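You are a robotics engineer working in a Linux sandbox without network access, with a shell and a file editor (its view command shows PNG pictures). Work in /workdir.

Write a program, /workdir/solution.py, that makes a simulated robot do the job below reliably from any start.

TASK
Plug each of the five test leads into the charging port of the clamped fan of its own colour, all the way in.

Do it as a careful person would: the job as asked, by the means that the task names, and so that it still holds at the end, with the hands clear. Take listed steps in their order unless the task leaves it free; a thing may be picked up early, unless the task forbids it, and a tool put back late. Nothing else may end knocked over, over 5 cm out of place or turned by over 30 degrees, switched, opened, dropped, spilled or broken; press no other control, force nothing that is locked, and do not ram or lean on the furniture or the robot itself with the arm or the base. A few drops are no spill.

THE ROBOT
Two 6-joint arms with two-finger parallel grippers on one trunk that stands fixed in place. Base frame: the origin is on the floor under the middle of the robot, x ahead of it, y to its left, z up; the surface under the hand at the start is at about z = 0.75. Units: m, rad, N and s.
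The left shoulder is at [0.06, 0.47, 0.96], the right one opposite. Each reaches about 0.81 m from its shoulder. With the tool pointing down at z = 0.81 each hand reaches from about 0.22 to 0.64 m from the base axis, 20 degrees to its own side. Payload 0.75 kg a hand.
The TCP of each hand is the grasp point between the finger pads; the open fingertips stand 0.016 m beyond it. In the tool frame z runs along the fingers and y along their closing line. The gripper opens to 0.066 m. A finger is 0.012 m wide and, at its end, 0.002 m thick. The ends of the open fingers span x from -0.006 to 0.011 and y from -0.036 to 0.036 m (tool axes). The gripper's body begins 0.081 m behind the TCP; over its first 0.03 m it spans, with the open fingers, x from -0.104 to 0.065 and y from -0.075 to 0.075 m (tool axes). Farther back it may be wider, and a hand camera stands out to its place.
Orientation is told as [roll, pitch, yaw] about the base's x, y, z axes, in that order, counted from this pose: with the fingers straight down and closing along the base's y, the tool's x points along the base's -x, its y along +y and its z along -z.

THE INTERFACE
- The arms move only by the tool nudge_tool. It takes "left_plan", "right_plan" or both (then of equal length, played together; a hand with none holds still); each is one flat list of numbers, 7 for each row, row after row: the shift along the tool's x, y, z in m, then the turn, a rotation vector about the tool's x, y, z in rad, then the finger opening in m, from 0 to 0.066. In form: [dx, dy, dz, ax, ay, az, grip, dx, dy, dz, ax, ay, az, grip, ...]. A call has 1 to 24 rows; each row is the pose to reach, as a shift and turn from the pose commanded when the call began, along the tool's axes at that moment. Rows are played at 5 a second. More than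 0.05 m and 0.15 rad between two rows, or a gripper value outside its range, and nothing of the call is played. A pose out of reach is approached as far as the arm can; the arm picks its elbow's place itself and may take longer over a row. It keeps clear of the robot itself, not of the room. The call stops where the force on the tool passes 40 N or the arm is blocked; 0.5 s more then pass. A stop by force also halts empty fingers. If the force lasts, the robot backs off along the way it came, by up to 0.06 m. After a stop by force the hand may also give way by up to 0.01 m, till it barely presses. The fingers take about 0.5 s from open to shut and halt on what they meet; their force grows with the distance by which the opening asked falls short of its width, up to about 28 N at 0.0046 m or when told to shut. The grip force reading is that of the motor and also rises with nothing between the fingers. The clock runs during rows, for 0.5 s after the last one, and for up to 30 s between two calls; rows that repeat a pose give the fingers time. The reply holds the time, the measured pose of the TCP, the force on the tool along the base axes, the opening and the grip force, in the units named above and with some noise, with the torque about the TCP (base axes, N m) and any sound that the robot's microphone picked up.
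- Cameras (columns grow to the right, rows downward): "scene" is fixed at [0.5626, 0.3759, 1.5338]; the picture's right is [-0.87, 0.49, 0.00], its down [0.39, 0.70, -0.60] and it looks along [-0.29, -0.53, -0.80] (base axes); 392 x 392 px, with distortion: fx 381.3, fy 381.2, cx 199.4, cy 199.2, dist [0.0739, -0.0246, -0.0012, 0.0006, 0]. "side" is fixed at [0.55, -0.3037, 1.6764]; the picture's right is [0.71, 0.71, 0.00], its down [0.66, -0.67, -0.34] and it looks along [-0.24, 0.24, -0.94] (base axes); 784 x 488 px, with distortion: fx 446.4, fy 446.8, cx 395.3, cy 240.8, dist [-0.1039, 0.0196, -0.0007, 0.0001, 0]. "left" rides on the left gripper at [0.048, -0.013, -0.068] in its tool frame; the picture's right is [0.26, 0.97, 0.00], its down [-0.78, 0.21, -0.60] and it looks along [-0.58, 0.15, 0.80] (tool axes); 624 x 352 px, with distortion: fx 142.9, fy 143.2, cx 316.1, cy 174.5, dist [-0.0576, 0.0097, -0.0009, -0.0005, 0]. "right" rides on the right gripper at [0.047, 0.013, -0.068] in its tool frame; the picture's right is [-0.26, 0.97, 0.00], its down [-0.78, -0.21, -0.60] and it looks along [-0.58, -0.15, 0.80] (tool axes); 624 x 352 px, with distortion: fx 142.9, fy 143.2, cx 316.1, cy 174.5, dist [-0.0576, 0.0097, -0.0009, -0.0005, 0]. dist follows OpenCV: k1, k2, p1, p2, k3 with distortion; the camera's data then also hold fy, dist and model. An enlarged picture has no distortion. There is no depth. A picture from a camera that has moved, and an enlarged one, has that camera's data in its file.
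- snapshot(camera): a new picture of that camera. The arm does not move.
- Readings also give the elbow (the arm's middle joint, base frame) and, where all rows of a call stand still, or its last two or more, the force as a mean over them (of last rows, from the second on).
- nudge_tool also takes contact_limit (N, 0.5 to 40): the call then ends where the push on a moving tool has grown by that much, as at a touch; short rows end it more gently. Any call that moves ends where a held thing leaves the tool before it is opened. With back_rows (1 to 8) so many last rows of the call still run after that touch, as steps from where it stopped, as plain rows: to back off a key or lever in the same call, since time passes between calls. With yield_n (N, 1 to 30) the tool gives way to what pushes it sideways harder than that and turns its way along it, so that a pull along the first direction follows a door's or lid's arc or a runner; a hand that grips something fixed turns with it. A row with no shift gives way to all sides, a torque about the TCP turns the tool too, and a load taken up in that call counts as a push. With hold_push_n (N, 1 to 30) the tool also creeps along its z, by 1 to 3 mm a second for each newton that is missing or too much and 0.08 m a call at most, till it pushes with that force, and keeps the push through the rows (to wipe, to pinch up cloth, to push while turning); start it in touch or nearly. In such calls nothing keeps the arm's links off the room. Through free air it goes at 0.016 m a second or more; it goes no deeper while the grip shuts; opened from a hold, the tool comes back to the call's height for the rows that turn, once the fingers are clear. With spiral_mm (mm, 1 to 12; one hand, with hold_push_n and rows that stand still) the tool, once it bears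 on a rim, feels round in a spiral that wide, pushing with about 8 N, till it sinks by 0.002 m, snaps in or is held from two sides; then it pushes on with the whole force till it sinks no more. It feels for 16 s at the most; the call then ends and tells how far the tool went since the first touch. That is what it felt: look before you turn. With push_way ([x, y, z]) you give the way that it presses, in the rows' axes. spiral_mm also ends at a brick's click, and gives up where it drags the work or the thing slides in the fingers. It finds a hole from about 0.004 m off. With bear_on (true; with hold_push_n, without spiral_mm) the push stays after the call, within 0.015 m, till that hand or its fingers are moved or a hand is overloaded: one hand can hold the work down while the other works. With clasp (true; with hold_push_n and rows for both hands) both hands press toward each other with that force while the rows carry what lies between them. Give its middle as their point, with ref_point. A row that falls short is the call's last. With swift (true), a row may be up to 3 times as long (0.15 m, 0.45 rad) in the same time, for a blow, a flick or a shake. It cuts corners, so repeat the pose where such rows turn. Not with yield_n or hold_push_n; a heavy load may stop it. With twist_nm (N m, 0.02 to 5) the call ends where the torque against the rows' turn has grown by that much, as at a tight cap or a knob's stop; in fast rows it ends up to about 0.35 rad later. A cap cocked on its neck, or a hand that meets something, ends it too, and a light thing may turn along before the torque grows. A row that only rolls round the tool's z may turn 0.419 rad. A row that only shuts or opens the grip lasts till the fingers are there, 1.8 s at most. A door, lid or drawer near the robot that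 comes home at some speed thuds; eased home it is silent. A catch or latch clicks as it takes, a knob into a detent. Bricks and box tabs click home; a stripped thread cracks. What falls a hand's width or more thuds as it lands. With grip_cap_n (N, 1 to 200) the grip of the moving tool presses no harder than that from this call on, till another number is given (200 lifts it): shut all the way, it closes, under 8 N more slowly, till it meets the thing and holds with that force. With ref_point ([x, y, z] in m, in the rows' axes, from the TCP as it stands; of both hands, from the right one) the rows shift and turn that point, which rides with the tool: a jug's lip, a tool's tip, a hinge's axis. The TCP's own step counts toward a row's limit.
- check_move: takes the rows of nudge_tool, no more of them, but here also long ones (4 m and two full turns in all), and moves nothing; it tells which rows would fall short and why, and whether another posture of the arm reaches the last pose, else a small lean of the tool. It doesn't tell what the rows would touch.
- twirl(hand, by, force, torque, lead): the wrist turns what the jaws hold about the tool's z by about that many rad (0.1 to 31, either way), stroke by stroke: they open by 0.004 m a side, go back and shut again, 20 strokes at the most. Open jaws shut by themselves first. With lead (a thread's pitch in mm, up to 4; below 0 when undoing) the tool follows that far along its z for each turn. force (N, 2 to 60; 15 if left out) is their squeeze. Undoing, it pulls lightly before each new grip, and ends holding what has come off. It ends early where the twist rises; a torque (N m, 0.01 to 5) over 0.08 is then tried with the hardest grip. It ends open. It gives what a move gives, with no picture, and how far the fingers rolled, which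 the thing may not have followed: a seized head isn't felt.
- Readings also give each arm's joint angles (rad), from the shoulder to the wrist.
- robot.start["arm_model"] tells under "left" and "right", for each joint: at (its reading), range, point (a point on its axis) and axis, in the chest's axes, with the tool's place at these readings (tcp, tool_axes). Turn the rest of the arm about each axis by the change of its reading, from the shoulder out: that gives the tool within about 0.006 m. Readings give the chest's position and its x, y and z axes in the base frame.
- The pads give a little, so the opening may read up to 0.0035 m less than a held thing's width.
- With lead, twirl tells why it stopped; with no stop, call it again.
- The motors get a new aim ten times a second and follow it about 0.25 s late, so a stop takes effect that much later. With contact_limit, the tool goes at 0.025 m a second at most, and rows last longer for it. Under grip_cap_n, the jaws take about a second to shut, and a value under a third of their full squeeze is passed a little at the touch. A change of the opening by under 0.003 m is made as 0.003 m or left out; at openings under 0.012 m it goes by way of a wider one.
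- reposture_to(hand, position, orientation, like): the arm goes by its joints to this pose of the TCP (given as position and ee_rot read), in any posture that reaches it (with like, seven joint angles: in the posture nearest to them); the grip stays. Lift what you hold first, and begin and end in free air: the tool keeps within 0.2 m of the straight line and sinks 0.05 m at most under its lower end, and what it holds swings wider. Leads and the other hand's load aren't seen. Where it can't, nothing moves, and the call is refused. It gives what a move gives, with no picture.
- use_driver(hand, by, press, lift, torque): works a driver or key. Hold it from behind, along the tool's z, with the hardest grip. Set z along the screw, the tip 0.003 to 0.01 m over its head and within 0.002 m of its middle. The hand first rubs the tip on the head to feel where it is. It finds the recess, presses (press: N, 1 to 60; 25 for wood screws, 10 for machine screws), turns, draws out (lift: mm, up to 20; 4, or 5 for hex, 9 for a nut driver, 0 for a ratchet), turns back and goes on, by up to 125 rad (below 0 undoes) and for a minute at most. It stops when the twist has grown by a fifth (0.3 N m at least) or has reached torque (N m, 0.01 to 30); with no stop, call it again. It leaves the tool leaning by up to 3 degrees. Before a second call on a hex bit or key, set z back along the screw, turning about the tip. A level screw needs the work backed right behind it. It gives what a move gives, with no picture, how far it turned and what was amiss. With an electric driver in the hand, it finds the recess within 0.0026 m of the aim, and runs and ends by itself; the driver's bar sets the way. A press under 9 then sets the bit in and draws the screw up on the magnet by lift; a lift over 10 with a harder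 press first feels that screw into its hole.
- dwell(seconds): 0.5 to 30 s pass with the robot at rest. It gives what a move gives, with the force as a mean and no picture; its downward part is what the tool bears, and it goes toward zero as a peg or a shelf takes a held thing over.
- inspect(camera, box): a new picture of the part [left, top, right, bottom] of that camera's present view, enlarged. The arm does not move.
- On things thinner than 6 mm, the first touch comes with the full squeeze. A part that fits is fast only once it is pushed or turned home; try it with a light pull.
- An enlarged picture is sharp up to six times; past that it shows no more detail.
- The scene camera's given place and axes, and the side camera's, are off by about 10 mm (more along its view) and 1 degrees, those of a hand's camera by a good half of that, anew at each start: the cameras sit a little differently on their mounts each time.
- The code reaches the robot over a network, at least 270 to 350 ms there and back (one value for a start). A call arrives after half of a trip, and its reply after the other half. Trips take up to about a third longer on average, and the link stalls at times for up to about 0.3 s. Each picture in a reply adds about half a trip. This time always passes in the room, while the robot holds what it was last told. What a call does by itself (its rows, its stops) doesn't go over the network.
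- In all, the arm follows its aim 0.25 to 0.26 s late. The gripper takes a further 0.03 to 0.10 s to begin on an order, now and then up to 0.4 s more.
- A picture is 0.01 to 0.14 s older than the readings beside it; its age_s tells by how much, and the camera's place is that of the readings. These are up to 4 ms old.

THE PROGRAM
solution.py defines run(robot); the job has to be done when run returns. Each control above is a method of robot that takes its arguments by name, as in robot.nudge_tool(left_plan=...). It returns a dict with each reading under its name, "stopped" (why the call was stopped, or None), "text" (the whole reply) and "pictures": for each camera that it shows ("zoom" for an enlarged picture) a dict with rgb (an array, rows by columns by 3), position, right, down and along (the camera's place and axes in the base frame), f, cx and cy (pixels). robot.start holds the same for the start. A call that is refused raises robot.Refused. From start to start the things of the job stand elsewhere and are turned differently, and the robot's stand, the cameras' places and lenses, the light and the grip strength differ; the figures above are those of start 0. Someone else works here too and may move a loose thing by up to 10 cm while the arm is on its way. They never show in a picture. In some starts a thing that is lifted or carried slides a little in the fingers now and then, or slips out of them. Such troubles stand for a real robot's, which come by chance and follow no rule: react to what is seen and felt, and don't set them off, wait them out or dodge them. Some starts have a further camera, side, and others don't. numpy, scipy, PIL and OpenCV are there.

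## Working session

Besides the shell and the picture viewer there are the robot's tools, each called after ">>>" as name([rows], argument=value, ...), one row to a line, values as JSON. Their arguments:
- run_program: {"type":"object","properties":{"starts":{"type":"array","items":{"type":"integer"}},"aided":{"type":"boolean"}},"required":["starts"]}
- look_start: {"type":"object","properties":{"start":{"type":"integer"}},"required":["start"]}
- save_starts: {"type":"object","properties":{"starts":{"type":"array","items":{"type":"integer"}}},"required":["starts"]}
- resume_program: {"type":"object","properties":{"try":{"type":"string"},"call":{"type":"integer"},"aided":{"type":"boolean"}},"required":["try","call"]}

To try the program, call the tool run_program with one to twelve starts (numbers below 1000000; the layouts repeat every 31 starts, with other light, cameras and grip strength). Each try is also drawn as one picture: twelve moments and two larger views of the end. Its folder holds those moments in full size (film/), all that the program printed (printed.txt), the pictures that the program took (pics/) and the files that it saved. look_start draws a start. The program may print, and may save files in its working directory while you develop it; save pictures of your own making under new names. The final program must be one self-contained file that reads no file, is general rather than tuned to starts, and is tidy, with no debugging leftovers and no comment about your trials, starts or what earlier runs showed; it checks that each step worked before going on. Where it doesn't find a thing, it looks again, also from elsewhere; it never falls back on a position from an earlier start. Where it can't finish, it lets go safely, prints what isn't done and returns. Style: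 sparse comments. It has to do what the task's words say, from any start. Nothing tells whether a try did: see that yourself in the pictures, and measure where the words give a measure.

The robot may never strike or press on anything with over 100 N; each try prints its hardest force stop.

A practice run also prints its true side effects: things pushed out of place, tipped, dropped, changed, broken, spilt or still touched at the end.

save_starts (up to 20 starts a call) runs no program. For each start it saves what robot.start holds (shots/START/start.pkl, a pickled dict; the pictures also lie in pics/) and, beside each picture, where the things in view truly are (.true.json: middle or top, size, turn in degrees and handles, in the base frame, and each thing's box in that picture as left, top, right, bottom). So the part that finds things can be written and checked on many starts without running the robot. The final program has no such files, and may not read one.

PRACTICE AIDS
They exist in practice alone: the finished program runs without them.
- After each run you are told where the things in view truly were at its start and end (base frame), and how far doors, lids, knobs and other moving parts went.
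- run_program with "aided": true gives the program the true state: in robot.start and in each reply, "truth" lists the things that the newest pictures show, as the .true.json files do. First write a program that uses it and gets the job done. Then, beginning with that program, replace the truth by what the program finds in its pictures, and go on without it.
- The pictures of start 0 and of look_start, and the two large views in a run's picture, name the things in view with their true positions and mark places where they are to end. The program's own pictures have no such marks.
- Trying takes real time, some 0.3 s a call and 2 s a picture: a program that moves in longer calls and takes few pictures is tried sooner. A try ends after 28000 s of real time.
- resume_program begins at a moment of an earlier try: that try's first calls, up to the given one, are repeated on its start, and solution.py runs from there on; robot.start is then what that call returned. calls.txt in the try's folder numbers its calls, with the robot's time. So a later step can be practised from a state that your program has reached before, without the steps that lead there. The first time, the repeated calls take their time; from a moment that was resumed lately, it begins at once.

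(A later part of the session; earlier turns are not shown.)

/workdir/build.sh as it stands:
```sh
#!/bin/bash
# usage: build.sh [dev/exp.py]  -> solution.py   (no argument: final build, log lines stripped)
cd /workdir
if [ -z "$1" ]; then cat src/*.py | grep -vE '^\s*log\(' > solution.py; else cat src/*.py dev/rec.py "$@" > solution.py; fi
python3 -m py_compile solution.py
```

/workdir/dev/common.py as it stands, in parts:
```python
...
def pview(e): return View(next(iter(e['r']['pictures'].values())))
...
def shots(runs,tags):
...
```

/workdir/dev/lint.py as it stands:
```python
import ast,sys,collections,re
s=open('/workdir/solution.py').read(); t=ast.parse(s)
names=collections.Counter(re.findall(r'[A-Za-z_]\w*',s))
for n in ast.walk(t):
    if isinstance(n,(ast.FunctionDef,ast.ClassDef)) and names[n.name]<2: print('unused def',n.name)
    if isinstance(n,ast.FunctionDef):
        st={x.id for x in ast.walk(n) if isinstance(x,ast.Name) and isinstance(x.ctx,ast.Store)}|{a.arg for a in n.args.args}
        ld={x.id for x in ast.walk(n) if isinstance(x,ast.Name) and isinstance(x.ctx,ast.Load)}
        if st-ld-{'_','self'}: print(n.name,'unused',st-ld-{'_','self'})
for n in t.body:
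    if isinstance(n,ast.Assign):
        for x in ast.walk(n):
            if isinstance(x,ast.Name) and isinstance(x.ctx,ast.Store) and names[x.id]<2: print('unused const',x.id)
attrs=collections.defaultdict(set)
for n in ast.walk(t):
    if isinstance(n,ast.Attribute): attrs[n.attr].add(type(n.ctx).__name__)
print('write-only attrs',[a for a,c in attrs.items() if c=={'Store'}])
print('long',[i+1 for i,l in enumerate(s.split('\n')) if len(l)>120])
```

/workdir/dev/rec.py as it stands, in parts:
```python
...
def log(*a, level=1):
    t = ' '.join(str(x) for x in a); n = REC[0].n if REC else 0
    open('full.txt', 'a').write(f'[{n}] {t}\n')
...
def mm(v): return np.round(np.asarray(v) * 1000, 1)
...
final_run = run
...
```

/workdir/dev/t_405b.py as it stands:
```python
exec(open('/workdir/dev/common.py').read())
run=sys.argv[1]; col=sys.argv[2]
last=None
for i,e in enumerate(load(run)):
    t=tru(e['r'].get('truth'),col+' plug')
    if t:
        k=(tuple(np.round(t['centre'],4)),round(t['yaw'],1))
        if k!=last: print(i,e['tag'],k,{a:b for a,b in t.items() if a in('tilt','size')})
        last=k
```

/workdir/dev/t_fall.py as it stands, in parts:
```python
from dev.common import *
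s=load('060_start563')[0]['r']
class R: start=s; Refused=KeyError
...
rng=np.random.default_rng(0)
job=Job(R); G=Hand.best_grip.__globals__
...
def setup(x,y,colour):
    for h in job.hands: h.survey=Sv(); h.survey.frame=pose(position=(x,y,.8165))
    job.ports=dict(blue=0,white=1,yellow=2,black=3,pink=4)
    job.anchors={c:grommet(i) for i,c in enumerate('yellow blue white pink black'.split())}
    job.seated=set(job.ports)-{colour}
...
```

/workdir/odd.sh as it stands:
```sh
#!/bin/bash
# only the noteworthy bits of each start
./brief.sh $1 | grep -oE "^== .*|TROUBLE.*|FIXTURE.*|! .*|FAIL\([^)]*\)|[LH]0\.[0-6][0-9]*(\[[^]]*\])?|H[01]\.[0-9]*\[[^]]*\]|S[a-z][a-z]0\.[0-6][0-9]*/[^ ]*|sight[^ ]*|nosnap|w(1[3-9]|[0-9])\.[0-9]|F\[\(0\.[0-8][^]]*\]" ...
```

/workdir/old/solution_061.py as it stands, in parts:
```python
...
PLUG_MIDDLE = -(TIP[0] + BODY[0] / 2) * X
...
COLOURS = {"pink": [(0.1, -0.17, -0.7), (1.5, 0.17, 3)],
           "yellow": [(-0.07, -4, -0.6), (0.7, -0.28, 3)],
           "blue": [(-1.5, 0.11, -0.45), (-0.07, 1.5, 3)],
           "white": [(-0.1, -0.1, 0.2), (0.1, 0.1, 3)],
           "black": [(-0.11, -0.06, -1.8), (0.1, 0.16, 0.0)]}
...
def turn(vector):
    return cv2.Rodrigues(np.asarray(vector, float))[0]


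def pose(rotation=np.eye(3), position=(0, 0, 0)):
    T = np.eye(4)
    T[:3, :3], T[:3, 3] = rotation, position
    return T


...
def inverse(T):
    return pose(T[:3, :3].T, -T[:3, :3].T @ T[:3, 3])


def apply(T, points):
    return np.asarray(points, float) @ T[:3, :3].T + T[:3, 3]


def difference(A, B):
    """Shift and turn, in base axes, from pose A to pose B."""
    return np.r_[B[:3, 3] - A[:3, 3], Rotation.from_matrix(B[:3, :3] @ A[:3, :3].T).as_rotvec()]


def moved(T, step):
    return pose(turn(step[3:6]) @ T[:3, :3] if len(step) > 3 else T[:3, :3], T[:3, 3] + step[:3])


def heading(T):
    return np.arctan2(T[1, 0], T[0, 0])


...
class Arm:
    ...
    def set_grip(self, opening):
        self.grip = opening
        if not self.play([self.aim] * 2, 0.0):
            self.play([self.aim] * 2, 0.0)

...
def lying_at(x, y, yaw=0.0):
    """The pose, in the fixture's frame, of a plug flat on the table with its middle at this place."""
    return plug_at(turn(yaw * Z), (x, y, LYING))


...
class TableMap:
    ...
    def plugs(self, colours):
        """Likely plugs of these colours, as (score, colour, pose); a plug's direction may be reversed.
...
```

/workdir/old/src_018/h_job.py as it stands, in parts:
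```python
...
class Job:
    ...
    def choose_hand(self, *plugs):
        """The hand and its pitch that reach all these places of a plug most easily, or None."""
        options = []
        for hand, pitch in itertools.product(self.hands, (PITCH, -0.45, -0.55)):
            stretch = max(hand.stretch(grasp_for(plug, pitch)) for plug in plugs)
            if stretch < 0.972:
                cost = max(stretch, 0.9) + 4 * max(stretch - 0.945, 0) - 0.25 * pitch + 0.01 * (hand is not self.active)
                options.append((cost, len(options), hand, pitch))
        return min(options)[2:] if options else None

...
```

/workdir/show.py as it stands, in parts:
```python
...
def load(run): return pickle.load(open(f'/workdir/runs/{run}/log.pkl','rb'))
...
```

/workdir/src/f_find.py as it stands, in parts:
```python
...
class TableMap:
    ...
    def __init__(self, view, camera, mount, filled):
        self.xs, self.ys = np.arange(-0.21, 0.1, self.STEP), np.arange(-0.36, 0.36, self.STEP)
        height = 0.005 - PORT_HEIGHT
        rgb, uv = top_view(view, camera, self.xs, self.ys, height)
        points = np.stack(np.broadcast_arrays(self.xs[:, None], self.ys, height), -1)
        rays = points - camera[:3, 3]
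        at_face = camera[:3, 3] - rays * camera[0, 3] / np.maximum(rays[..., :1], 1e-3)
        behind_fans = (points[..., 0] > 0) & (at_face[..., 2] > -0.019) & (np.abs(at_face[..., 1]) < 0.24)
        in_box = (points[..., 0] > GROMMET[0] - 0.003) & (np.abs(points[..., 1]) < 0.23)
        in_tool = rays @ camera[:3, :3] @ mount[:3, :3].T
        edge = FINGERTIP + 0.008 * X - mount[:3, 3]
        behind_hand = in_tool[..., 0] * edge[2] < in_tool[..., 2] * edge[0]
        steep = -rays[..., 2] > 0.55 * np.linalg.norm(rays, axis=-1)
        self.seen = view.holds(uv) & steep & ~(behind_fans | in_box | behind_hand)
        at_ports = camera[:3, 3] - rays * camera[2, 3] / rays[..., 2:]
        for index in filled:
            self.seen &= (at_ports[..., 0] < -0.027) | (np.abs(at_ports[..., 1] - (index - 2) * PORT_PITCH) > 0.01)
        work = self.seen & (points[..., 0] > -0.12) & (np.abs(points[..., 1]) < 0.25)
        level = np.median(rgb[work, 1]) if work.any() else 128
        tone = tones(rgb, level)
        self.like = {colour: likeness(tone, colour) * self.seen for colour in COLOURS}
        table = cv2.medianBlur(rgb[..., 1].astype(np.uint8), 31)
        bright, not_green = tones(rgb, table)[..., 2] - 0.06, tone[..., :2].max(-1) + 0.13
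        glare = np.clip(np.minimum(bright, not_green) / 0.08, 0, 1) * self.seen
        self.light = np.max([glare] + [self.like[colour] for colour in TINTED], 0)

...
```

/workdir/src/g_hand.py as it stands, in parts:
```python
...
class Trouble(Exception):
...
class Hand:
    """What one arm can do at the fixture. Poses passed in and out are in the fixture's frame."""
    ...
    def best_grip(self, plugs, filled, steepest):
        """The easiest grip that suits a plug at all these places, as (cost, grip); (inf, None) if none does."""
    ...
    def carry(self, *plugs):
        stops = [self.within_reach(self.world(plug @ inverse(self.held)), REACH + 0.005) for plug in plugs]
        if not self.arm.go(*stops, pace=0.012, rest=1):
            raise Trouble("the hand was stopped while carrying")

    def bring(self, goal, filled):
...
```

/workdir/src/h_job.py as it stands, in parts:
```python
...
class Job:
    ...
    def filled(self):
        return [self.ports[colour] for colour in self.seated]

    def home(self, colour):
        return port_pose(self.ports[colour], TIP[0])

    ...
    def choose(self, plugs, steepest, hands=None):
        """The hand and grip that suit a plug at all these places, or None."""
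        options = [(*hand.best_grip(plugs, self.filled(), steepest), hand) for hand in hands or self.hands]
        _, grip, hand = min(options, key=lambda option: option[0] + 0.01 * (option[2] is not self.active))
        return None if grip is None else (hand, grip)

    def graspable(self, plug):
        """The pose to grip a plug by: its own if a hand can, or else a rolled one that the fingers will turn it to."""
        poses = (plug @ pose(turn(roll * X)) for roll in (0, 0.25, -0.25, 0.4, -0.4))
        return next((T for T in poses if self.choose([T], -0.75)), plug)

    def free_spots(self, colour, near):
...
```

```bash
cd /workdir && cp old/solution_061.py solution.py; awk -F'[][]' '$2>=288 && $2<=322' runs/064_start527/full.txt | cut -c1-200; echo ...; awk -F'[][]' '$2>=368 && $2<=398' runs/064_start527/full.txt | cut -c1-200; ls runs/*/log.pkl 2>/dev/null | wc -l; ls -la runs/*/log.pkl | tail -3; ls shots | head -3; ls -la dev/starts.pkl
```

```text
[294] seated pink 0.83 1.0 [ 0.4  0.4 -0.6 13.5 33.9  0.1]
[294] plan yellow
[294] TAKE yellow right pitch 0.55 to [6.5 0.  0. ]
[298] sight True [ 0.1 -0. ]
[301] lying 0.89 [ -47.9 -221.2   -0.2] [ 0.    0.01 -0.4 ]
[301] TROUBLE lean yellow -0.4
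[303]   0.0 [ 0.5 12.5 14.2] [-21.   7.  10.  53. -15. -12.]
[304]   0.0 [ 0.3  9.4 10.9] [-17.   7.  16.  54. -12. -12.]
[305]    ! steer heard: pop
[305]   0.0 [-6.   0.1  5.9] [-14.   8.  12.  48. -14.  -8.]
[306]   0.0 [-5.7 -0.2  4.6] [-15.   9.  10.  40. -20.  -4.]
[307]   0.0 [-5.3  0.2  4.3] [-19.  11.  10.  30. -29.   3.]
[308]   0.0 [-5.4  0.3  4.2] [-24.  12.  10.  22. -40.   3.]
[309]   0.0 [-5.1  0.4  4. ] [-30.  14.   8.  17. -49.   1.]
[310]   0.0 [-4.8  0.5  3.9] [-35.  16.   5.  13. -56.   1.]
[311]    ! steer stops so far: 1, the hardest at 42 N stopped in row 2 (right hand): the force on the tool passed its limit at 42 N (the readings are from after the stop); the commanded pose is now th
[311] TROUBLE yellow the hand was stopped
[314]   seen yellow 0.84 [ -57. -222.] -0.39
[314] plan yellow
[314] TAKE yellow right pitch 0.55 to [6.5 0.  0. ]
[317] sight True [ 0.7 -0.3]
[320] lying 0.92 [ -48.5 -223.    -0.5] [-0.    0.01 -0.46]
[322]   0.0 [-5.8  4.1 11.3] [  5.  -5.  -8.  22.  12. -14.]
...
[368] seated black 0.82 0.2 [ 0.9  0.7 -0.4 25.6 30.6  4.9]
[372] seated pink 0.84 1.0 [ 0.3  0.5 -0.8 12.1 44.4  2.1]
[376]   seen blue 0.99 [ -27. -213.] -0.39
[376] plan blue
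[376] TAKE blue right pitch 0.05 to [   6.5 -160.     0. ]
[379] sight True [0.  0.4]
[382] lying 0.97 [ -26.9 -210.    -0.7] [ 0.01  0.02 -0.5 ]
[382] TROUBLE lean blue 0.4
[384]   0.0 [-2.7 -4.5 14.8] [  2. -11.   1. -44. -14.  52.]
[385]   0.0 [-0.3 -3.7 12.1] [  2. -11.   3. -59. -11.  65.]
[386]   0.0 [-2.5 -3.3  6.6] [  3. -13.   1. -76. -10.  84.]
[387]   0.0 [-2.3 -2.4  4.3] [  3. -12.   2. -52. -11.  63.]
[388]   0.0 [-1.8 -1.9  4.3] [  4.  -8.   1. -29. -14.  39.]
[389]   0.0 [-1.8 -2.   4.3] [  5.  -3.  -0.  -6. -16.  16.]
[390]   0.0 [-1.3 -1.5  4.4] [  8.   1.  -4. -19. -19.  33.]
[391]    ! set_grip stops so far: 2, the hardest at 45 N stopped in row 1 (right hand): the force on the tool passed its limit at 45 N (the readings are from after the stop); the commanded pose is now
[392] pick [-0.3  1.   2.8] 0.0
[395] TROUBLE blue the fingers did not close on the plug
[398]   seen blue 0.99 [ -12. -183.] 0.2
[398] plan blue
[398] TAKE blue right pitch 0.55 to [   6.5 -160.     0. ]
59
-rw-r--r-- 1 agent agent 22381546 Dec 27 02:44 runs/059_start579/log.pkl
-rw-r--r-- 1 agent agent 21655304 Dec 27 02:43 runs/059_start594/log.pkl
-rw-r--r-- 1 agent agent 22319658 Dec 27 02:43 runs/059_start625/log.pkl
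0
1
10ls: cannot access 'dev/starts.pkl': No such file or directory
```

```bash
cd /workdir && python3 - <<'P'
from dev.ed import *
sub('h_job.py','''        poses = (plug @ pose(turn(roll * X)) for roll in (0, 0.25, -0.25, 0.4, -0.4))
        return next((T for T in poses if self.choose([T], -0.75)), plug)
''','''        options = []
        for hand, roll in itertools.product(self.hands, (0, 0.25, -0.25, 0.4, -0.4)):
            rolled = moved(plug @ pose(turn(roll * X)), 0.004 * abs(roll) * Z)
            options.append((hand.best_grip([rolled], self.filled(), -0.75)[0] + 3 * abs(roll), rolled))
        return min(options, key=lambda option: option[0])[1]
''')
sub('g_hand.py','''            raise Trouble("the hand was stopped while carrying")
''','''            raise Trouble("the plug slipped out" if self.arm.width < 0.0095 else "the hand was stopped while carrying")
''')
P
cat > dev/drop2.py <<'P'
_carry = Hand.carry
PLANS = [
 [('yellow', 'over', .04), ('yellow', 'over', .15)],
 [('blue', 'port', 0), ('yellow', 'over', .06)],
 [('pink', 'over', .1), ('yellow', 'over', .1)],
]
TODO = []
def _dropping(self, *plugs):
    for k, (colour, phase, f) in enumerate(TODO):
        if colour != self.colour or abs(plugs[-1][2, 3]) > .001 or sys._getframe(1).f_code.co_name != 'bring': continue
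        if phase == 'over' and len(plugs) == 4:
            mid = pose(position=plugs[1][:3, 3] * (1 - f) + f * plugs[2][:3, 3]); _carry(self, *plugs[:2], mid)
        elif phase == 'port': _carry(self, *plugs)
        else: continue
        del TODO[k]; log('TROUBLE injected drop', colour, phase, f)
        self.arm.set_grip(0.02); self.arm.set_grip(0.0)
        raise Trouble('the plug slipped out')
    _carry(self, *plugs)
_graspable = Job.graspable
def _logged(self, plug):
    T = _graspable(self, plug)
    if not np.allclose(T, plug): log('TROUBLE lean', round(difference(np.eye(4), inverse(plug) @ T)[3], 2), mm(apply(plug, PLUG_MIDDLE)), round(heading(plug), 2))
    return T
def main(R):
    k = int(abs(R.start['left_position'][0] * 1e4 + R.start['right_position'][1] * 1e4)) % 3
    TODO[:] = PLANS[k]; Hand.carry = _dropping; Job.graspable = _logged; print('plan', k)
    final_run(R)
P
sed -i "s/060_start563/059_start563/" dev/t_fall.py
cat > dev/t_same.py <<'P'
# are the grips chosen for natural layouts unchanged?
from dev.t_fall import *
import types
old={}; exec(open('/workdir/old/solution_061.py').read(),old); oj=old['Job'](R)
diff=0; t=0
for k in range(120):
    x,y=rng.choice([.359,.409,.459]),rng.choice([-.1,-.05,0,.05]); colour=rng.choice(list(COLOURS)); setup(x,y,colour); job.seated=set()
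    for h,o in zip(job.hands,oj.hands): o.survey=h.survey
    p=lying_at(rng.uniform(-.09,-.01),job.anchors[colour][1]+rng.uniform(-.075,0),rng.uniform(-.14,.14))
    t0=time.time(); q=job.graspable(p); t+=time.time()-t0
    a=job.choose([q,job.home(colour)],-.65); b=oj.choose([p,job.home(colour)],-.65)
    f=lambda c:c and (c[0].arm.side,round(float(np.arcsin(c[1][0,2])),2))
    if f(a)!=f(b) or not np.allclose(p,q): diff+=1; print(x,y,colour,apply(p,PLUG_MIDDLE)[:2].round(3),f(b),'->',f(a),np.allclose(p,q))
print(diff,t/120)
P
python3 -m dev.t_same; ./build.sh dev/drop2.py
```

```text
0 0.14823196530342103
```

>>> run_program(starts=[527,512,521,526,528,558], aided=true)

```text
start 527: the program ran to its end; ended at 614 s after 378 calls; force stops 0; side effects: none; picture: runs/065_start527/film.png
truly, at the start (base frame, m): black test lead middle [0.352, 0.086, 0.753]; black plug middle [0.348, 0.068, 0.754], turned -86.0 degrees; pink test lead middle [0.351, -0.006, 0.753]; pink plug middle [0.348, -0.033, 0.754], turned -86.0 degrees; white test lead middle [0.351, -0.095, 0.753]; white plug middle [0.348, -0.134, 0.754], turned -94.0 degrees; blue test lead middle [0.355, -0.18, 0.753]; blue plug middle [0.36, -0.218, 0.754], turned -90.0 degrees; yellow test lead middle [0.359, -0.237, 0.753]; yellow plug middle [0.376, -0.251, 0.754], turned -93.0 degrees
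truly, at the end (base frame, m): black test lead middle [0.371, 0.034, 0.79]; black plug middle [0.391, -0.02, 0.817], turned -90.0 degrees; pink test lead middle [0.379, 0.05, 0.785]; pink plug middle [0.391, 0.06, 0.817], turned -90.0 degrees; white test lead middle [0.37, -0.127, 0.786]; white plug middle [0.391, -0.18, 0.817], turned -90.0 degrees; blue test lead middle [0.37, -0.207, 0.782]; blue plug middle [0.391, -0.26, 0.816], turned -90.0 degrees; yellow test lead middle [0.39, -0.16, 0.772]; yellow plug middle [0.391, -0.1, 0.817], turned -90.0 degrees
plan 2
solution.py:759: RuntimeWarning: divide by zero encountered in log
  return np.stack([red - green, blue - green, green - np.log(level + 10)], -1)
pink lead: the plug slipped out
yellow lead: the plug slipped out
All five leads are plugged in.

start 512: the program ran to its end; ended at 612 s after 374 calls; force stops 0; side effects: none; picture: runs/065_start512/film.png
truly, at the start (base frame, m): black test lead middle [0.362, 0.091, 0.753]; black plug middle [0.379, 0.079, 0.754], turned -83.0 degrees; pink test lead middle [0.351, -0.001, 0.753]; pink plug middle [0.348, -0.025, 0.754], turned -86.0 degrees; white test lead middle [0.347, -0.093, 0.753]; white plug middle [0.329, -0.131, 0.754], turned -91.0 degrees; blue test lead middle [0.347, -0.15, 0.753]; blue plug middle [0.323, -0.16, 0.754], turned -86.0 degrees; yellow test lead middle [0.35, -0.248, 0.753]; yellow plug middle [0.343, -0.277, 0.754], turned -87.0 degrees
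truly, at the end (base frame, m): black test lead middle [0.37, 0.034, 0.789]; black plug middle [0.391, -0.02, 0.817], turned -90.0 degrees; pink test lead middle [0.38, 0.051, 0.784]; pink plug middle [0.391, 0.06, 0.817], turned -90.0 degrees; white test lead middle [0.371, -0.124, 0.788]; white plug middle [0.391, -0.18, 0.817], turned -90.0 degrees; blue test lead middle [0.371, -0.203, 0.787]; blue plug middle [0.391, -0.26, 0.817], turned -90.0 degrees; yellow test lead middle [0.388, -0.161, 0.774]; yellow plug middle [0.391, -0.1, 0.817], turned -90.0 degrees
plan 0
solution.py:759: RuntimeWarning: divide by zero encountered in log
  return np.stack([red - green, blue - green, green - np.log(level + 10)], -1)
yellow lead: the plug slipped out
yellow lead: the plug slipped out
All five leads are plugged in.

start 521: the program ran to its end; ended at 571 s after 373 calls; force stops 0; side effects: none; picture: runs/065_start521/film.png
truly, at the start (base frame, m): black test lead middle [0.4, 0.09, 0.753]; black plug middle [0.388, 0.066, 0.754], turned -96.0 degrees; pink test lead middle [0.4, -0.008, 0.753]; pink plug middle [0.395, -0.038, 0.754], turned -87.0 degrees; white test lead middle [0.4, -0.082, 0.753]; white plug middle [0.392, -0.111, 0.754], turned -92.0 degrees; blue test lead middle [0.397, -0.173, 0.753]; blue plug middle [0.38, -0.206, 0.754], turned -84.0 degrees; yellow test lead middle [0.403, -0.258, 0.753]; yellow plug middle [0.405, -0.295, 0.754], turned -90.0 degrees
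truly, at the end (base frame, m): black test lead middle [0.421, 0.034, 0.79]; black plug middle [0.441, -0.02, 0.816], turned -90.0 degrees; pink test lead middle [0.43, 0.05, 0.784]; pink plug middle [0.441, 0.06, 0.817], turned -90.0 degrees; white test lead middle [0.42, -0.126, 0.788]; white plug middle [0.441, -0.18, 0.817], turned -90.0 degrees; blue test lead middle [0.419, -0.203, 0.784]; blue plug middle [0.441, -0.26, 0.817], turned -90.0 degrees; yellow test lead middle [0.439, -0.16, 0.774]; yellow plug middle [0.441, -0.1, 0.817], turned -90.0 degrees
plan 2
solution.py:759: RuntimeWarning: divide by zero encountered in log
  return np.stack([red - green, blue - green, green - np.log(level + 10)], -1)
pink lead: the plug slipped out
yellow lead: the plug slipped out
All five leads are plugged in.

start 526: the program ran to its end; ended at 529 s after 343 calls; force stops 0; side effects: none; picture: runs/065_start526/film.png
truly, at the start (base frame, m): black test lead middle [0.298, 0.143, 0.753]; black plug middle [0.273, 0.122, 0.754], turned -95.0 degrees; pink test lead middle [0.312, 0.04, 0.753]; pink plug middle [0.334, 0.011, 0.754], turned -91.0 degrees; white test lead middle [0.312, -0.046, 0.753]; white plug middle [0.336, -0.083, 0.754], turned -98.0 degrees; blue test lead middle [0.301, -0.128, 0.753]; blue plug middle [0.297, -0.163, 0.754], turned -85.0 degrees; yellow test lead middle [0.3, -0.219, 0.753]; yellow plug middle [0.287, -0.267, 0.754], turned -90.0 degrees
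truly, at the end (base frame, m): black test lead middle [0.321, 0.088, 0.789]; black plug middle [0.341, 0.03, 0.817], turned -90.0 degrees; pink test lead middle [0.33, 0.103, 0.778]; pink plug middle [0.341, 0.11, 0.817], turned -90.0 degrees; white test lead middle [0.32, -0.076, 0.786]; white plug middle [0.341, -0.13, 0.817], turned -90.0 degrees; blue test lead middle [0.321, -0.156, 0.79]; blue plug middle [0.341, -0.21, 0.817], turned -90.0 degrees; yellow test lead middle [0.339, -0.11, 0.776]; yellow plug middle [0.341, -0.05, 0.817], turned -90.0 degrees
plan 2
solution.py:759: RuntimeWarning: divide by zero encountered in log
  return np.stack([red - green, blue - green, green - np.log(level + 10)], -1)
pink lead: the plug slipped out
yellow lead: the plug slipped out
All five leads are plugged in.

start 528: the program ran to its end; ended at 590 s after 390 calls; force stops 0; side effects: none; picture: runs/065_start528/film.png
truly, at the start (base frame, m): black test lead middle [0.306, 0.114, 0.753]; black plug middle [0.315, 0.078, 0.754], turned -89.0 degrees; pink test lead middle [0.314, 0.054, 0.753]; pink plug middle [0.34, 0.047, 0.754], turned -84.0 degrees; white test lead middle [0.305, -0.04, 0.753]; white plug middle [0.313, -0.068, 0.754], turned -84.0 degrees; blue test lead middle [0.297, -0.122, 0.753]; blue plug middle [0.279, -0.158, 0.754], turned -89.0 degrees; yellow test lead middle [0.313, -0.183, 0.753]; yellow plug middle [0.336, -0.195, 0.754], turned -90.0 degrees
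truly, at the end (base frame, m): black test lead middle [0.32, 0.084, 0.788]; black plug middle [0.341, 0.03, 0.817], turned -90.0 degrees; pink test lead middle [0.33, 0.103, 0.779]; pink plug middle [0.341, 0.11, 0.817], turned -90.0 degrees; white test lead middle [0.33, -0.06, 0.798]; white plug middle [0.341, -0.13, 0.817], turned -91.0 degrees; blue test lead middle [0.325, -0.157, 0.775]; blue plug middle [0.34, -0.209, 0.817], turned -93.0 degrees; yellow test lead middle [0.339, -0.11, 0.77]; yellow plug middle [0.341, -0.05, 0.817], turned -90.0 degrees
plan 1
blue lead: the plug slipped out
yellow lead: the plug slipped out
All five leads are plugged in.

start 558: the program ran to its end; ended at 574 s after 377 calls; force stops 0; side effects: none; picture: runs/065_start558/film.png
truly, at the start (base frame, m): black test lead middle [0.352, 0.086, 0.753]; black plug middle [0.348, 0.068, 0.754], turned -86.0 degrees; pink test lead middle [0.351, -0.006, 0.753]; pink plug middle [0.348, -0.033, 0.754], turned -86.0 degrees; white test lead middle [0.351, -0.095, 0.753]; white plug middle [0.348, -0.134, 0.754], turned -94.0 degrees; blue test lead middle [0.355, -0.18, 0.753]; blue plug middle [0.36, -0.218, 0.754], turned -90.0 degrees; yellow test lead middle [0.359, -0.237, 0.753]; yellow plug middle [0.376, -0.251, 0.754], turned -93.0 degrees
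truly, at the end (base frame, m): black test lead middle [0.37, 0.034, 0.787]; black plug middle [0.391, -0.02, 0.816], turned -90.0 degrees; pink test lead middle [0.379, 0.05, 0.783]; pink plug middle [0.391, 0.06, 0.817], turned -90.0 degrees; white test lead middle [0.37, -0.127, 0.786]; white plug middle [0.391, -0.18, 0.817], turned -90.0 degrees; blue test lead middle [0.37, -0.207, 0.786]; blue plug middle [0.391, -0.26, 0.817], turned -90.0 degrees; yellow test lead middle [0.39, -0.16, 0.772]; yellow plug middle [0.391, -0.1, 0.817], turned -90.0 degrees
plan 2
solution.py:759: RuntimeWarning: divide by zero encountered in log
  return np.stack([red - green, blue - green, green - np.log(level + 10)], -1)
pink lead: the plug slipped out
yellow lead: the plug slipped out
All five leads are plugged in.
```

```bash
cd /workdir && cp old/solution_061.py solution.py; ./odd.sh 065 | cut -c1-700; grep -l "RuntimeWarning" runs/*/printed.txt | tr '\n' ' '; cat > dev/t_over.py <<'P'
from dev.common import *
for run in sys.argv[1:]:
    for i,e,*r in shots([run],('scan',)) if 0 else []: pass
    L=load(run); ims=[]
    for i,e in enumerate(L):
        if e['tag']=='scan' and e['name']=='inspect':
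            v=pview(e); g=cv2.medianBlur(v.rgb[...,1].astype(np.uint8),31)
            print(run,i,round(float((g>=246).mean()),4),int(np.median(g))); ims.append(bgr(v))
    cv2.imwrite(f'/workdir/v/scans.png',np.vstack([np.hstack(ims[:2]),np.hstack(ims[-2:])]))
P
python3 -m dev.t_over 059_start563 065_start528 065_start527
```

```text
065_start512 sightFalse[0.-0.9] TROUBLE injected drop yellow over 0.04  TROUBLE yellow the plug slipped out  TROUBLE injected drop yellow over 0.15  TROUBLE yellow the plug slipped out  
065_start521 TROUBLE injected drop pink over 0.1  TROUBLE pink the plug slipped out  TROUBLE injected drop yellow over 0.1  TROUBLE yellow the plug slipped out  
065_start526 sightFalse[-0.4-0.2] sightFalse[-0.-0.3] TROUBLE injected drop pink over 0.1  TROUBLE pink the plug slipped out  sightFalse[-0.3-0.7] TROUBLE injected drop yellow over 0.1  TROUBLE yellow the plug slipped out  
065_start527 sightFalse[-0.1-0.2] sightFalse[-1.50.7] H0.58 TROUBLE injected drop pink over 0.1  TROUBLE pink the plug slipped out  H0.81[dx0 dz2 p-143] TROUBLE injected drop yellow over 0.1  TROUBLE yellow the plug slipped out  
065_start528 TROUBLE injected drop blue port 0  TROUBLE blue the plug slipped out  H0.67 sightFalse[-0.1-0.3] sightFalse[0.1-0.1] TROUBLE injected drop yellow over 0.06  TROUBLE yellow the plug slipped out  ! carry right hand out of reach, approached as far as the arm can: row 4 (row 4: the arm would meet the robot' ! carry right hand out of reach, approached as far as the arm can: row 1 (row 1: the arm would meet the robot' ! carry right hand out of reach, approached as far as the arm can: row 1 (row 1: the arm would meet the robot' ! carry right hand out of reach, approached as far as the arm can: row 1 (row 1: the arm would meet the robot' ! carry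 right hand out of reach, approached as fa
065_start558 sightFalse[0.1-0.5] TROUBLE injected drop pink over 0.1  TROUBLE pink the plug slipped out  TROUBLE injected drop yellow over 0.1  ! set_grip heard: thud TROUBLE yellow the plug slipped out  
runs/065_start512/printed.txt runs/065_start521/printed.txt runs/065_start526/printed.txt runs/065_start527/printed.txt runs/065_start558/printed.txt 059_start563 32 0.0 125
059_start563 63 0.0123 142
065_start528 32 0.0 143
065_start528 64 0.0 140
065_start528 86 0.0 138
065_start528 110 0.0 140
065_start528 207 0.0 137
065_start528 313 0.0 135
065_start527 30 0.0034 150
065_start527 61 0.0149 160
065_start527 84 0.0036 153
065_start527 183 0.0099 157
065_start527 250 0.0033 160
065_start527 321 0.0059 152
```

View /workdir/v/scans.png

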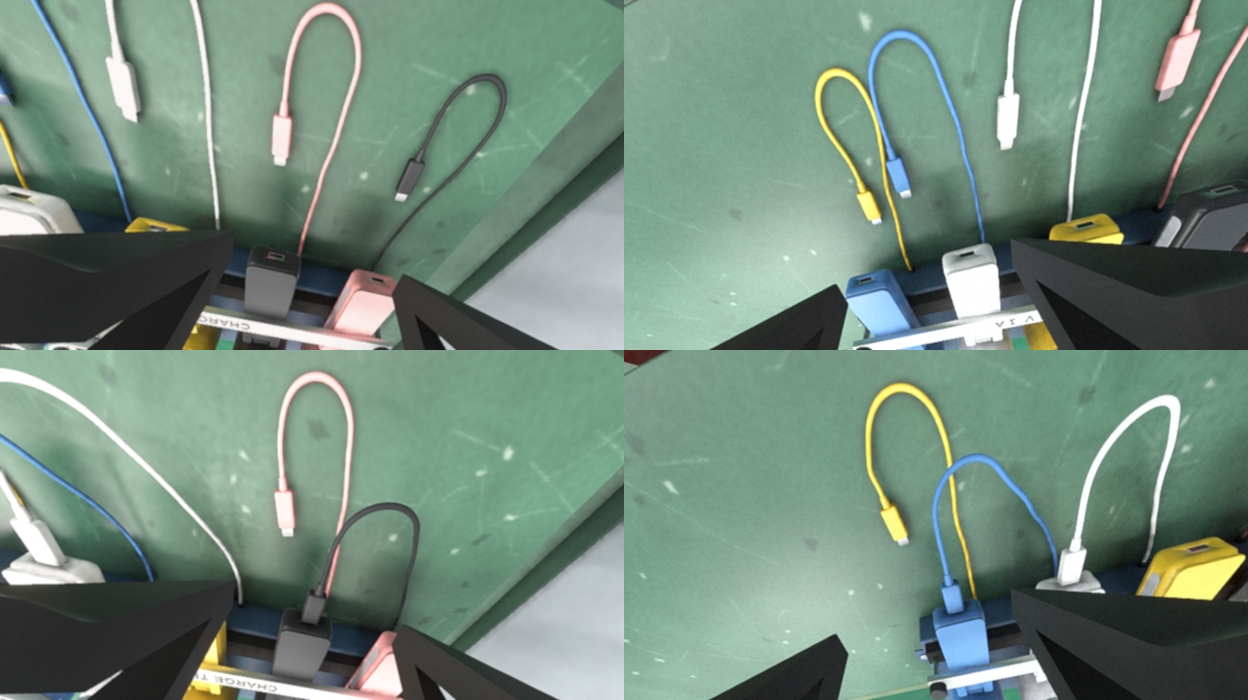

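```bash
cd /workdir && python3 - <<'P'
from dev.ed import *
sub('f_find.py',"table = cv2.medianBlur(rgb[..., 1].astype(np.uint8), 31)\n","table = cv2.medianBlur(rgb[..., 1].astype(np.uint8), 31).astype(np.float32)\n")
P
awk -F'[][]' '$2>=305' runs/065_start528/full.txt | grep -vE "^\[[0-9]+\] +[0-9]+\.[0-9] " | cut -c1-230; python3 dev/t_405b.py 065_start528 blue | tail -12; python3 dev/t_405b.py 065_start528 yellow | tail -14
```

```text
[305] TROUBLE injected drop yellow over 0.06
[307] TROUBLE yellow the plug slipped out
[313]   seen yellow 0.82 [ -43.5 -174. ] 0.59
[313] plan yellow
[313] TAKE yellow right pitch 0.25 to [6.5 0.  0. ]
[316] sight True [0.3 0.3]
[319] lying 0.98 [ -33.9 -169.1    0.3] [-0.    0.07  0.38]
[326] pick [-0.6  0.4  0.7] 0.0112
[328] held 0.93 [-1.4 -0.2  0.1 -0.4 20.6 -3.5] 0.0112
[329]    ! carry right hand out of reach, approached as far as the arm can: row 4 (row 4: the arm would meet the robot's body; short by 0.006 m and 0.07 rad)
[330]    ! carry right hand out of reach, approached as far as the arm can: row 1 (row 1: the arm would meet the robot's body; short by 0.008 m and 0.07 rad)
[331]    ! carry right hand out of reach, approached as far as the arm can: row 1 (row 1: the arm would meet the robot's body; short by 0.008 m and 0.07 rad)
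[332]    ! carry right hand out of reach, approached as far as the arm can: row 1 (row 1: the arm would meet the robot's body; short by 0.011 m and 0.07 rad)
[333]    ! carry right hand out of reach, approached as far as the arm can: row 1 (row 1: the arm would meet the robot's body; short by 0.016 m and 0.07 rad)
[334]    ! carry right hand out of reach, approached as far as the arm can: row 1 (row 1: the arm would meet the robot's body; short by 0.022 m and 0.07 rad)
[335]    ! carry right hand out of reach, approached as far as the arm can: row 1 (row 1: the arm would meet the robot's body; short by 0.027 m and 0.07 rad)
[336]    ! carry right hand out of reach, approached as far as the arm can: row 1 (row 1: the arm would meet the robot's body; short by 0.033 m and 0.07 rad)
[337]    ! carry right hand out of reach, approached as far as the arm can: row 1 (row 1: the arm would meet the robot's body; short by 0.033 m and 0.07 rad)
[338]    ! carry right hand out of reach, approached as far as the arm can: row 1 (row 1: the arm would meet the robot's body; short by 0.034 m and 0.07 rad)
[339]    ! carry right hand out of reach, approached as far as the arm can: row 1 (row 1: the arm would meet the robot's body; short by 0.037 m and 0.07 rad)
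[340]    ! carry right hand out of reach, approached as far as the arm can: row 1 (row 1: the arm would meet the robot's body; short by 0.027 m and 0.052 rad)
[341]    ! carry right hand out of reach, approached as far as the arm can: row 1 (row 1: the arm would meet the robot's body; short by 0.029 m and 0.052 rad)
[342]    ! carry right hand out of reach, approached as far as the arm can: row 1 (row 1: the arm would meet the robot's body; short by 0.032 m and 0.052 rad)
[343]    ! carry right hand out of reach, approached as far as the arm can: row 1 (row 1: the arm would meet the robot's body; short by 0.035 m and 0.052 rad)
[344]    ! carry right hand out of reach, approached as far as the arm can: row 1 (row 1: the arm would meet the robot's body; short by 0.04 m and 0.052 rad)
[345]    ! carry right hand out of reach, approached as far as the arm can: row 1 (row 1: the arm would meet the robot's body; short by 0.03 m and 0.035 rad)
[346]    ! carry right hand out of reach, approached as far as the arm can: row 1 (row 1: the arm would meet the robot's body; short by 0.033 m and 0.035 rad)
[347]    ! carry right hand out of reach, approached as far as the arm can: row 1 (row 1: the arm would meet the robot's body; short by 0.036 m and 0.035 rad)
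[348]    ! carry right hand out of reach, approached as far as the arm can: row 1 (row 1: the arm would meet the robot's body; short by 0.035 m and 0.035 rad)
[349]    ! carry right hand out of reach, approached as far as the arm can: row 1 (row 1: the arm would meet the robot's body; short by 0.04 m and 0.035 rad)
[351] held 0.93 [-0.1  0.1  0.2 -1.9 -1.2  2.3] 0.0112
[351] reach 0.768 -0.67
[366]    ! steer heard: snap
[368] push True [ 7.1 -0.9 -0. ] heard: snap sighted
[373] seated yellow 0.84 0.96 [ 0.6 -0.3 -0.1 -2.4  2.5  1.1]
[376] seated blue 0.91 0.94 [  0.2  -0.4  -0.3  10.2  26.  -42.7]
[379] seated white 0.94 0.97 [  0.1  -0.4  -0.3  -1.9  18.5 -20.4]
[382] seated yellow 0.95 1.0 [ 0.4 -0.  -0.3 -7.8  9.1 -0.8]
[385] seated black 0.81 0.19 [ 1.3  0.  -0.4 -6.3 12.4  3. ]
[389] seated pink 0.88 1.0 [ 0.5  0.5 -0.5 -3.9 30.2  4.3]
135 steer ((np.float64(0.335), np.float64(-0.209), np.float64(0.817)), -90.0) {'size': [0.012, 0.008, 0.038], 'tilt': 90}
137 steer ((np.float64(0.335), np.float64(-0.21), np.float64(0.817)), -90.0) {'size': [0.012, 0.008, 0.038], 'tilt': 90}
138 steer ((np.float64(0.337), np.float64(-0.21), np.float64(0.817)), -90.0) {'size': [0.012, 0.008, 0.038], 'tilt': 90}
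140 steer ((np.float64(0.341), np.float64(-0.21), np.float64(0.817)), -90.0) {'size': [0.012, 0.008, 0.038], 'tilt': 90}
320 grasp ((np.float64(0.341), np.float64(-0.21), np.float64(0.817)), -91.0) {'size': [0.012, 0.008, 0.038], 'tilt': 90}
321 steer ((np.float64(0.341), np.float64(-0.21), np.float64(0.816)), -91.0) {'size': [0.012, 0.008, 0.038], 'tilt': 90}
326 set_grip ((np.float64(0.341), np.float64(-0.21), np.float64(0.816)), -90.0) {'size': [0.012, 0.008, 0.038], 'tilt': 91}
327 carry ((np.float64(0.341), np.float64(-0.21), np.float64(0.819)), -90.0) {'size': [0.012, 0.008, 0.038], 'tilt': 81}
329 carry ((np.float64(0.34), np.float64(-0.21), np.float64(0.818)), -90.0) {'size': [0.012, 0.008, 0.038], 'tilt': 85}
330 carry ((np.float64(0.34), np.float64(-0.21), np.float64(0.818)), -91.0) {'size': [0.012, 0.008, 0.038], 'tilt': 85}
346 carry ((np.float64(0.34), np.float64(-0.21), np.float64(0.817)), -91.0) {'size': [0.012, 0.008, 0.038], 'tilt': 87}
350 carry ((np.float64(0.34), np.float64(-0.209), np.float64(0.817)), -93.0) {'size': [0.012, 0.008, 0.038], 'tilt': 88}
352 steer ((np.float64(0.32), np.float64(-0.048), np.float64(0.817)), -90.0) {'size': [0.012, 0.008, 0.038], 'tilt': 90}
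353 steer ((np.float64(0.324), np.float64(-0.048), np.float64(0.818)), -90.0) {'size': [0.012, 0.008, 0.038], 'tilt': 90}
354 steer ((np.float64(0.327), np.float64(-0.051), np.float64(0.817)), -90.0) {'size': [0.012, 0.008, 0.038], 'tilt': 90}
355 steer ((np.float64(0.329), np.float64(-0.05), np.float64(0.817)), -90.0) {'size': [0.012, 0.008, 0.038], 'tilt': 90}
356 steer ((np.float64(0.332), np.float64(-0.05), np.float64(0.817)), -90.0) {'size': [0.012, 0.008, 0.038], 'tilt': 90}
357 steer ((np.float64(0.333), np.float64(-0.049), np.float64(0.817)), -90.0) {'size': [0.012, 0.008, 0.038], 'tilt': 90}
359 steer ((np.float64(0.335), np.float64(-0.049), np.float64(0.817)), -90.0) {'size': [0.012, 0.008, 0.038], 'tilt': 90}
360 steer ((np.float64(0.335), np.float64(-0.05), np.float64(0.817)), -90.0) {'size': [0.012, 0.008, 0.038], 'tilt': 90}
362 steer ((np.float64(0.336), np.float64(-0.05), np.float64(0.817)), -90.0) {'size': [0.012, 0.008, 0.038], 'tilt': 90}
363 steer ((np.float64(0.337), np.float64(-0.05), np.float64(0.817)), -90.0) {'size': [0.012, 0.008, 0.038], 'tilt': 90}
365 steer ((np.float64(0.338), np.float64(-0.05), np.float64(0.816)), -89.0) {'size': [0.012, 0.008, 0.038], 'tilt': 90}
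366 steer ((np.float64(0.341), np.float64(-0.05), np.float64(0.817)), -90.0) {'size': [0.012, 0.008, 0.038], 'tilt': 90}
368 relax ((np.float64(0.341), np.float64(-0.05), np.float64(0.817)), -91.0) {'size': [0.012, 0.008, 0.038], 'tilt': 90}
370 set_grip ((np.float64(0.341), np.float64(-0.05), np.float64(0.817)), -90.0) {'size': [0.012, 0.008, 0.038], 'tilt': 90}
```

```bash
cd /workdir && ./build.sh && python3 dev/lint.py; cp solution.py old/solution_066.py; rm -rf old/src_066; cp -r src old/src_066; diff old/solution_061.py solution.py
```

```text
unused def run
write-only attrs []
long []
24c24
< REACH, UTMOST_REACH = 0.975, 0.994
---
> REACH, UTMOST_REACH, LEAST_BEND = 0.975, 0.994, 0.18
229,234d228
<     def wrist_allows(self, tool):
<         """Whether this pose leaves the wrist bent its usual way and its joints well within their ranges."""
<         joints = self.solve(tool, self.rest)
<         inside = (joints > self.ranges[:, 0] + 0.3) & (joints < self.ranges[:, 1] - 0.3)
<         return joints[4] > 0.1 and inside[3:].all()
< 
297a292,310
>     def least_bend(self, tools):
>         """The wrist's least bend on its way through these poses; zero if one of its joints comes near its end."""
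>         path, (low, high) = [self.chain.rest], self.chain.ranges[3:].T
>         for tool in tools:
>             path.append(self.chain.solve(tool, path[-1]))
>         wrist = (np.array(path) - self.offsets)[1:, 3:]
>         return wrist[:, 1].min() * np.all((wrist > low + 0.3) & (wrist < high - 0.3))
> 
>     def flipped(self):
>         return self.joints[4] < 0 or abs(self.joints[3]) > 2.4
> 
>     def reposture(self, target):
>         """Goes to a pose by the joints, so that the wrist is bent its usual way again."""
>         like = np.insert(self.chain.solve(target, self.chain.rest), 2, 0)
>         angles = Rotation.from_matrix(target[:3, :3] @ FINGERS_DOWN).as_euler("xyz")
>         self.take(self.robot.reposture_to(hand=self.side, position=target[:3, 3].tolist(), orientation=angles.tolist(),
>                                           like=like.tolist()))
>         self.aim, self.followed, self.load = target, self.joints, np.zeros(6)
> 
847c860
<         table = cv2.medianBlur(rgb[..., 1].astype(np.uint8), 31)
---
>         table = cv2.medianBlur(rgb[..., 1].astype(np.uint8), 31).astype(np.float32)
971a985,986
>         if arm.flipped():
>             self.park()
980c995,998
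<         arm.go(clear, higher, pose(attitude(-0.1), np.array([0.31, 0.39 * arm.sign, 1.0]) + shift))
---
>         aside = pose(attitude(-0.1), np.array([0.31, 0.39 * arm.sign, 1.0]) + shift)
>         arm.go(clear, higher, aside)
>         if arm.flipped():
>             arm.reposture(aside)
985a1004,1005
>         twisted = difference(pose(position=plugs[0][:3, 3]), plugs[0])
>         turning = [moved(plugs[0], share * twisted) for share in np.linspace(-1, 0, 2 + int(4 * norm(twisted)))]
993,994c1013,1017
<                 if gap > 0.002 and cost < best[0] and self.arm.chain.wrist_allows(self.world(plugs[0] @ grip)):
<                     best = (cost, grip)
---
>                 if gap > 0.002 and cost < best[0]:
>                     bend = self.arm.least_bend(self.world(plug @ grip) for plug in turning)
>                     cost += 0.4 * max(0.3 - bend, 0)
>                     if bend > LEAST_BEND and cost < best[0]:
>                         best = (cost, grip)
1163c1186
<             raise Trouble("the hand was stopped while carrying")
---
>             raise Trouble("the plug slipped out" if self.arm.width < 0.0095 else "the hand was stopped while carrying")
1385a1409,1416
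>     def graspable(self, plug):
>         """The pose to grip a plug by: its own if a hand can, or else a rolled one that the fingers will turn it to."""
>         options = []
>         for hand, roll in itertools.product(self.hands, (0, 0.25, -0.25, 0.4, -0.4)):
>             rolled = moved(plug @ pose(turn(roll * X)), 0.004 * abs(roll) * Z)
>             options.append((hand.best_grip([rolled], self.filled(), -0.75)[0] + 3 * abs(roll), rolled))
>         return min(options, key=lambda option: option[0])[1]
> 
1407c1438,1439
<         plug = self.lying[colour] = next((T for T in poses if self.choose([T, goal], steepest)), poses[-1])
---
>         suitable = (T for T in poses if self.choose([T, goal], steepest))
>         plug = self.lying[colour] = self.graspable(next(suitable, poses[-1]))
1419c1451
<         plug = self.lying[colour]
---
>         plug = self.lying[colour] = self.graspable(self.lying[colour])
```

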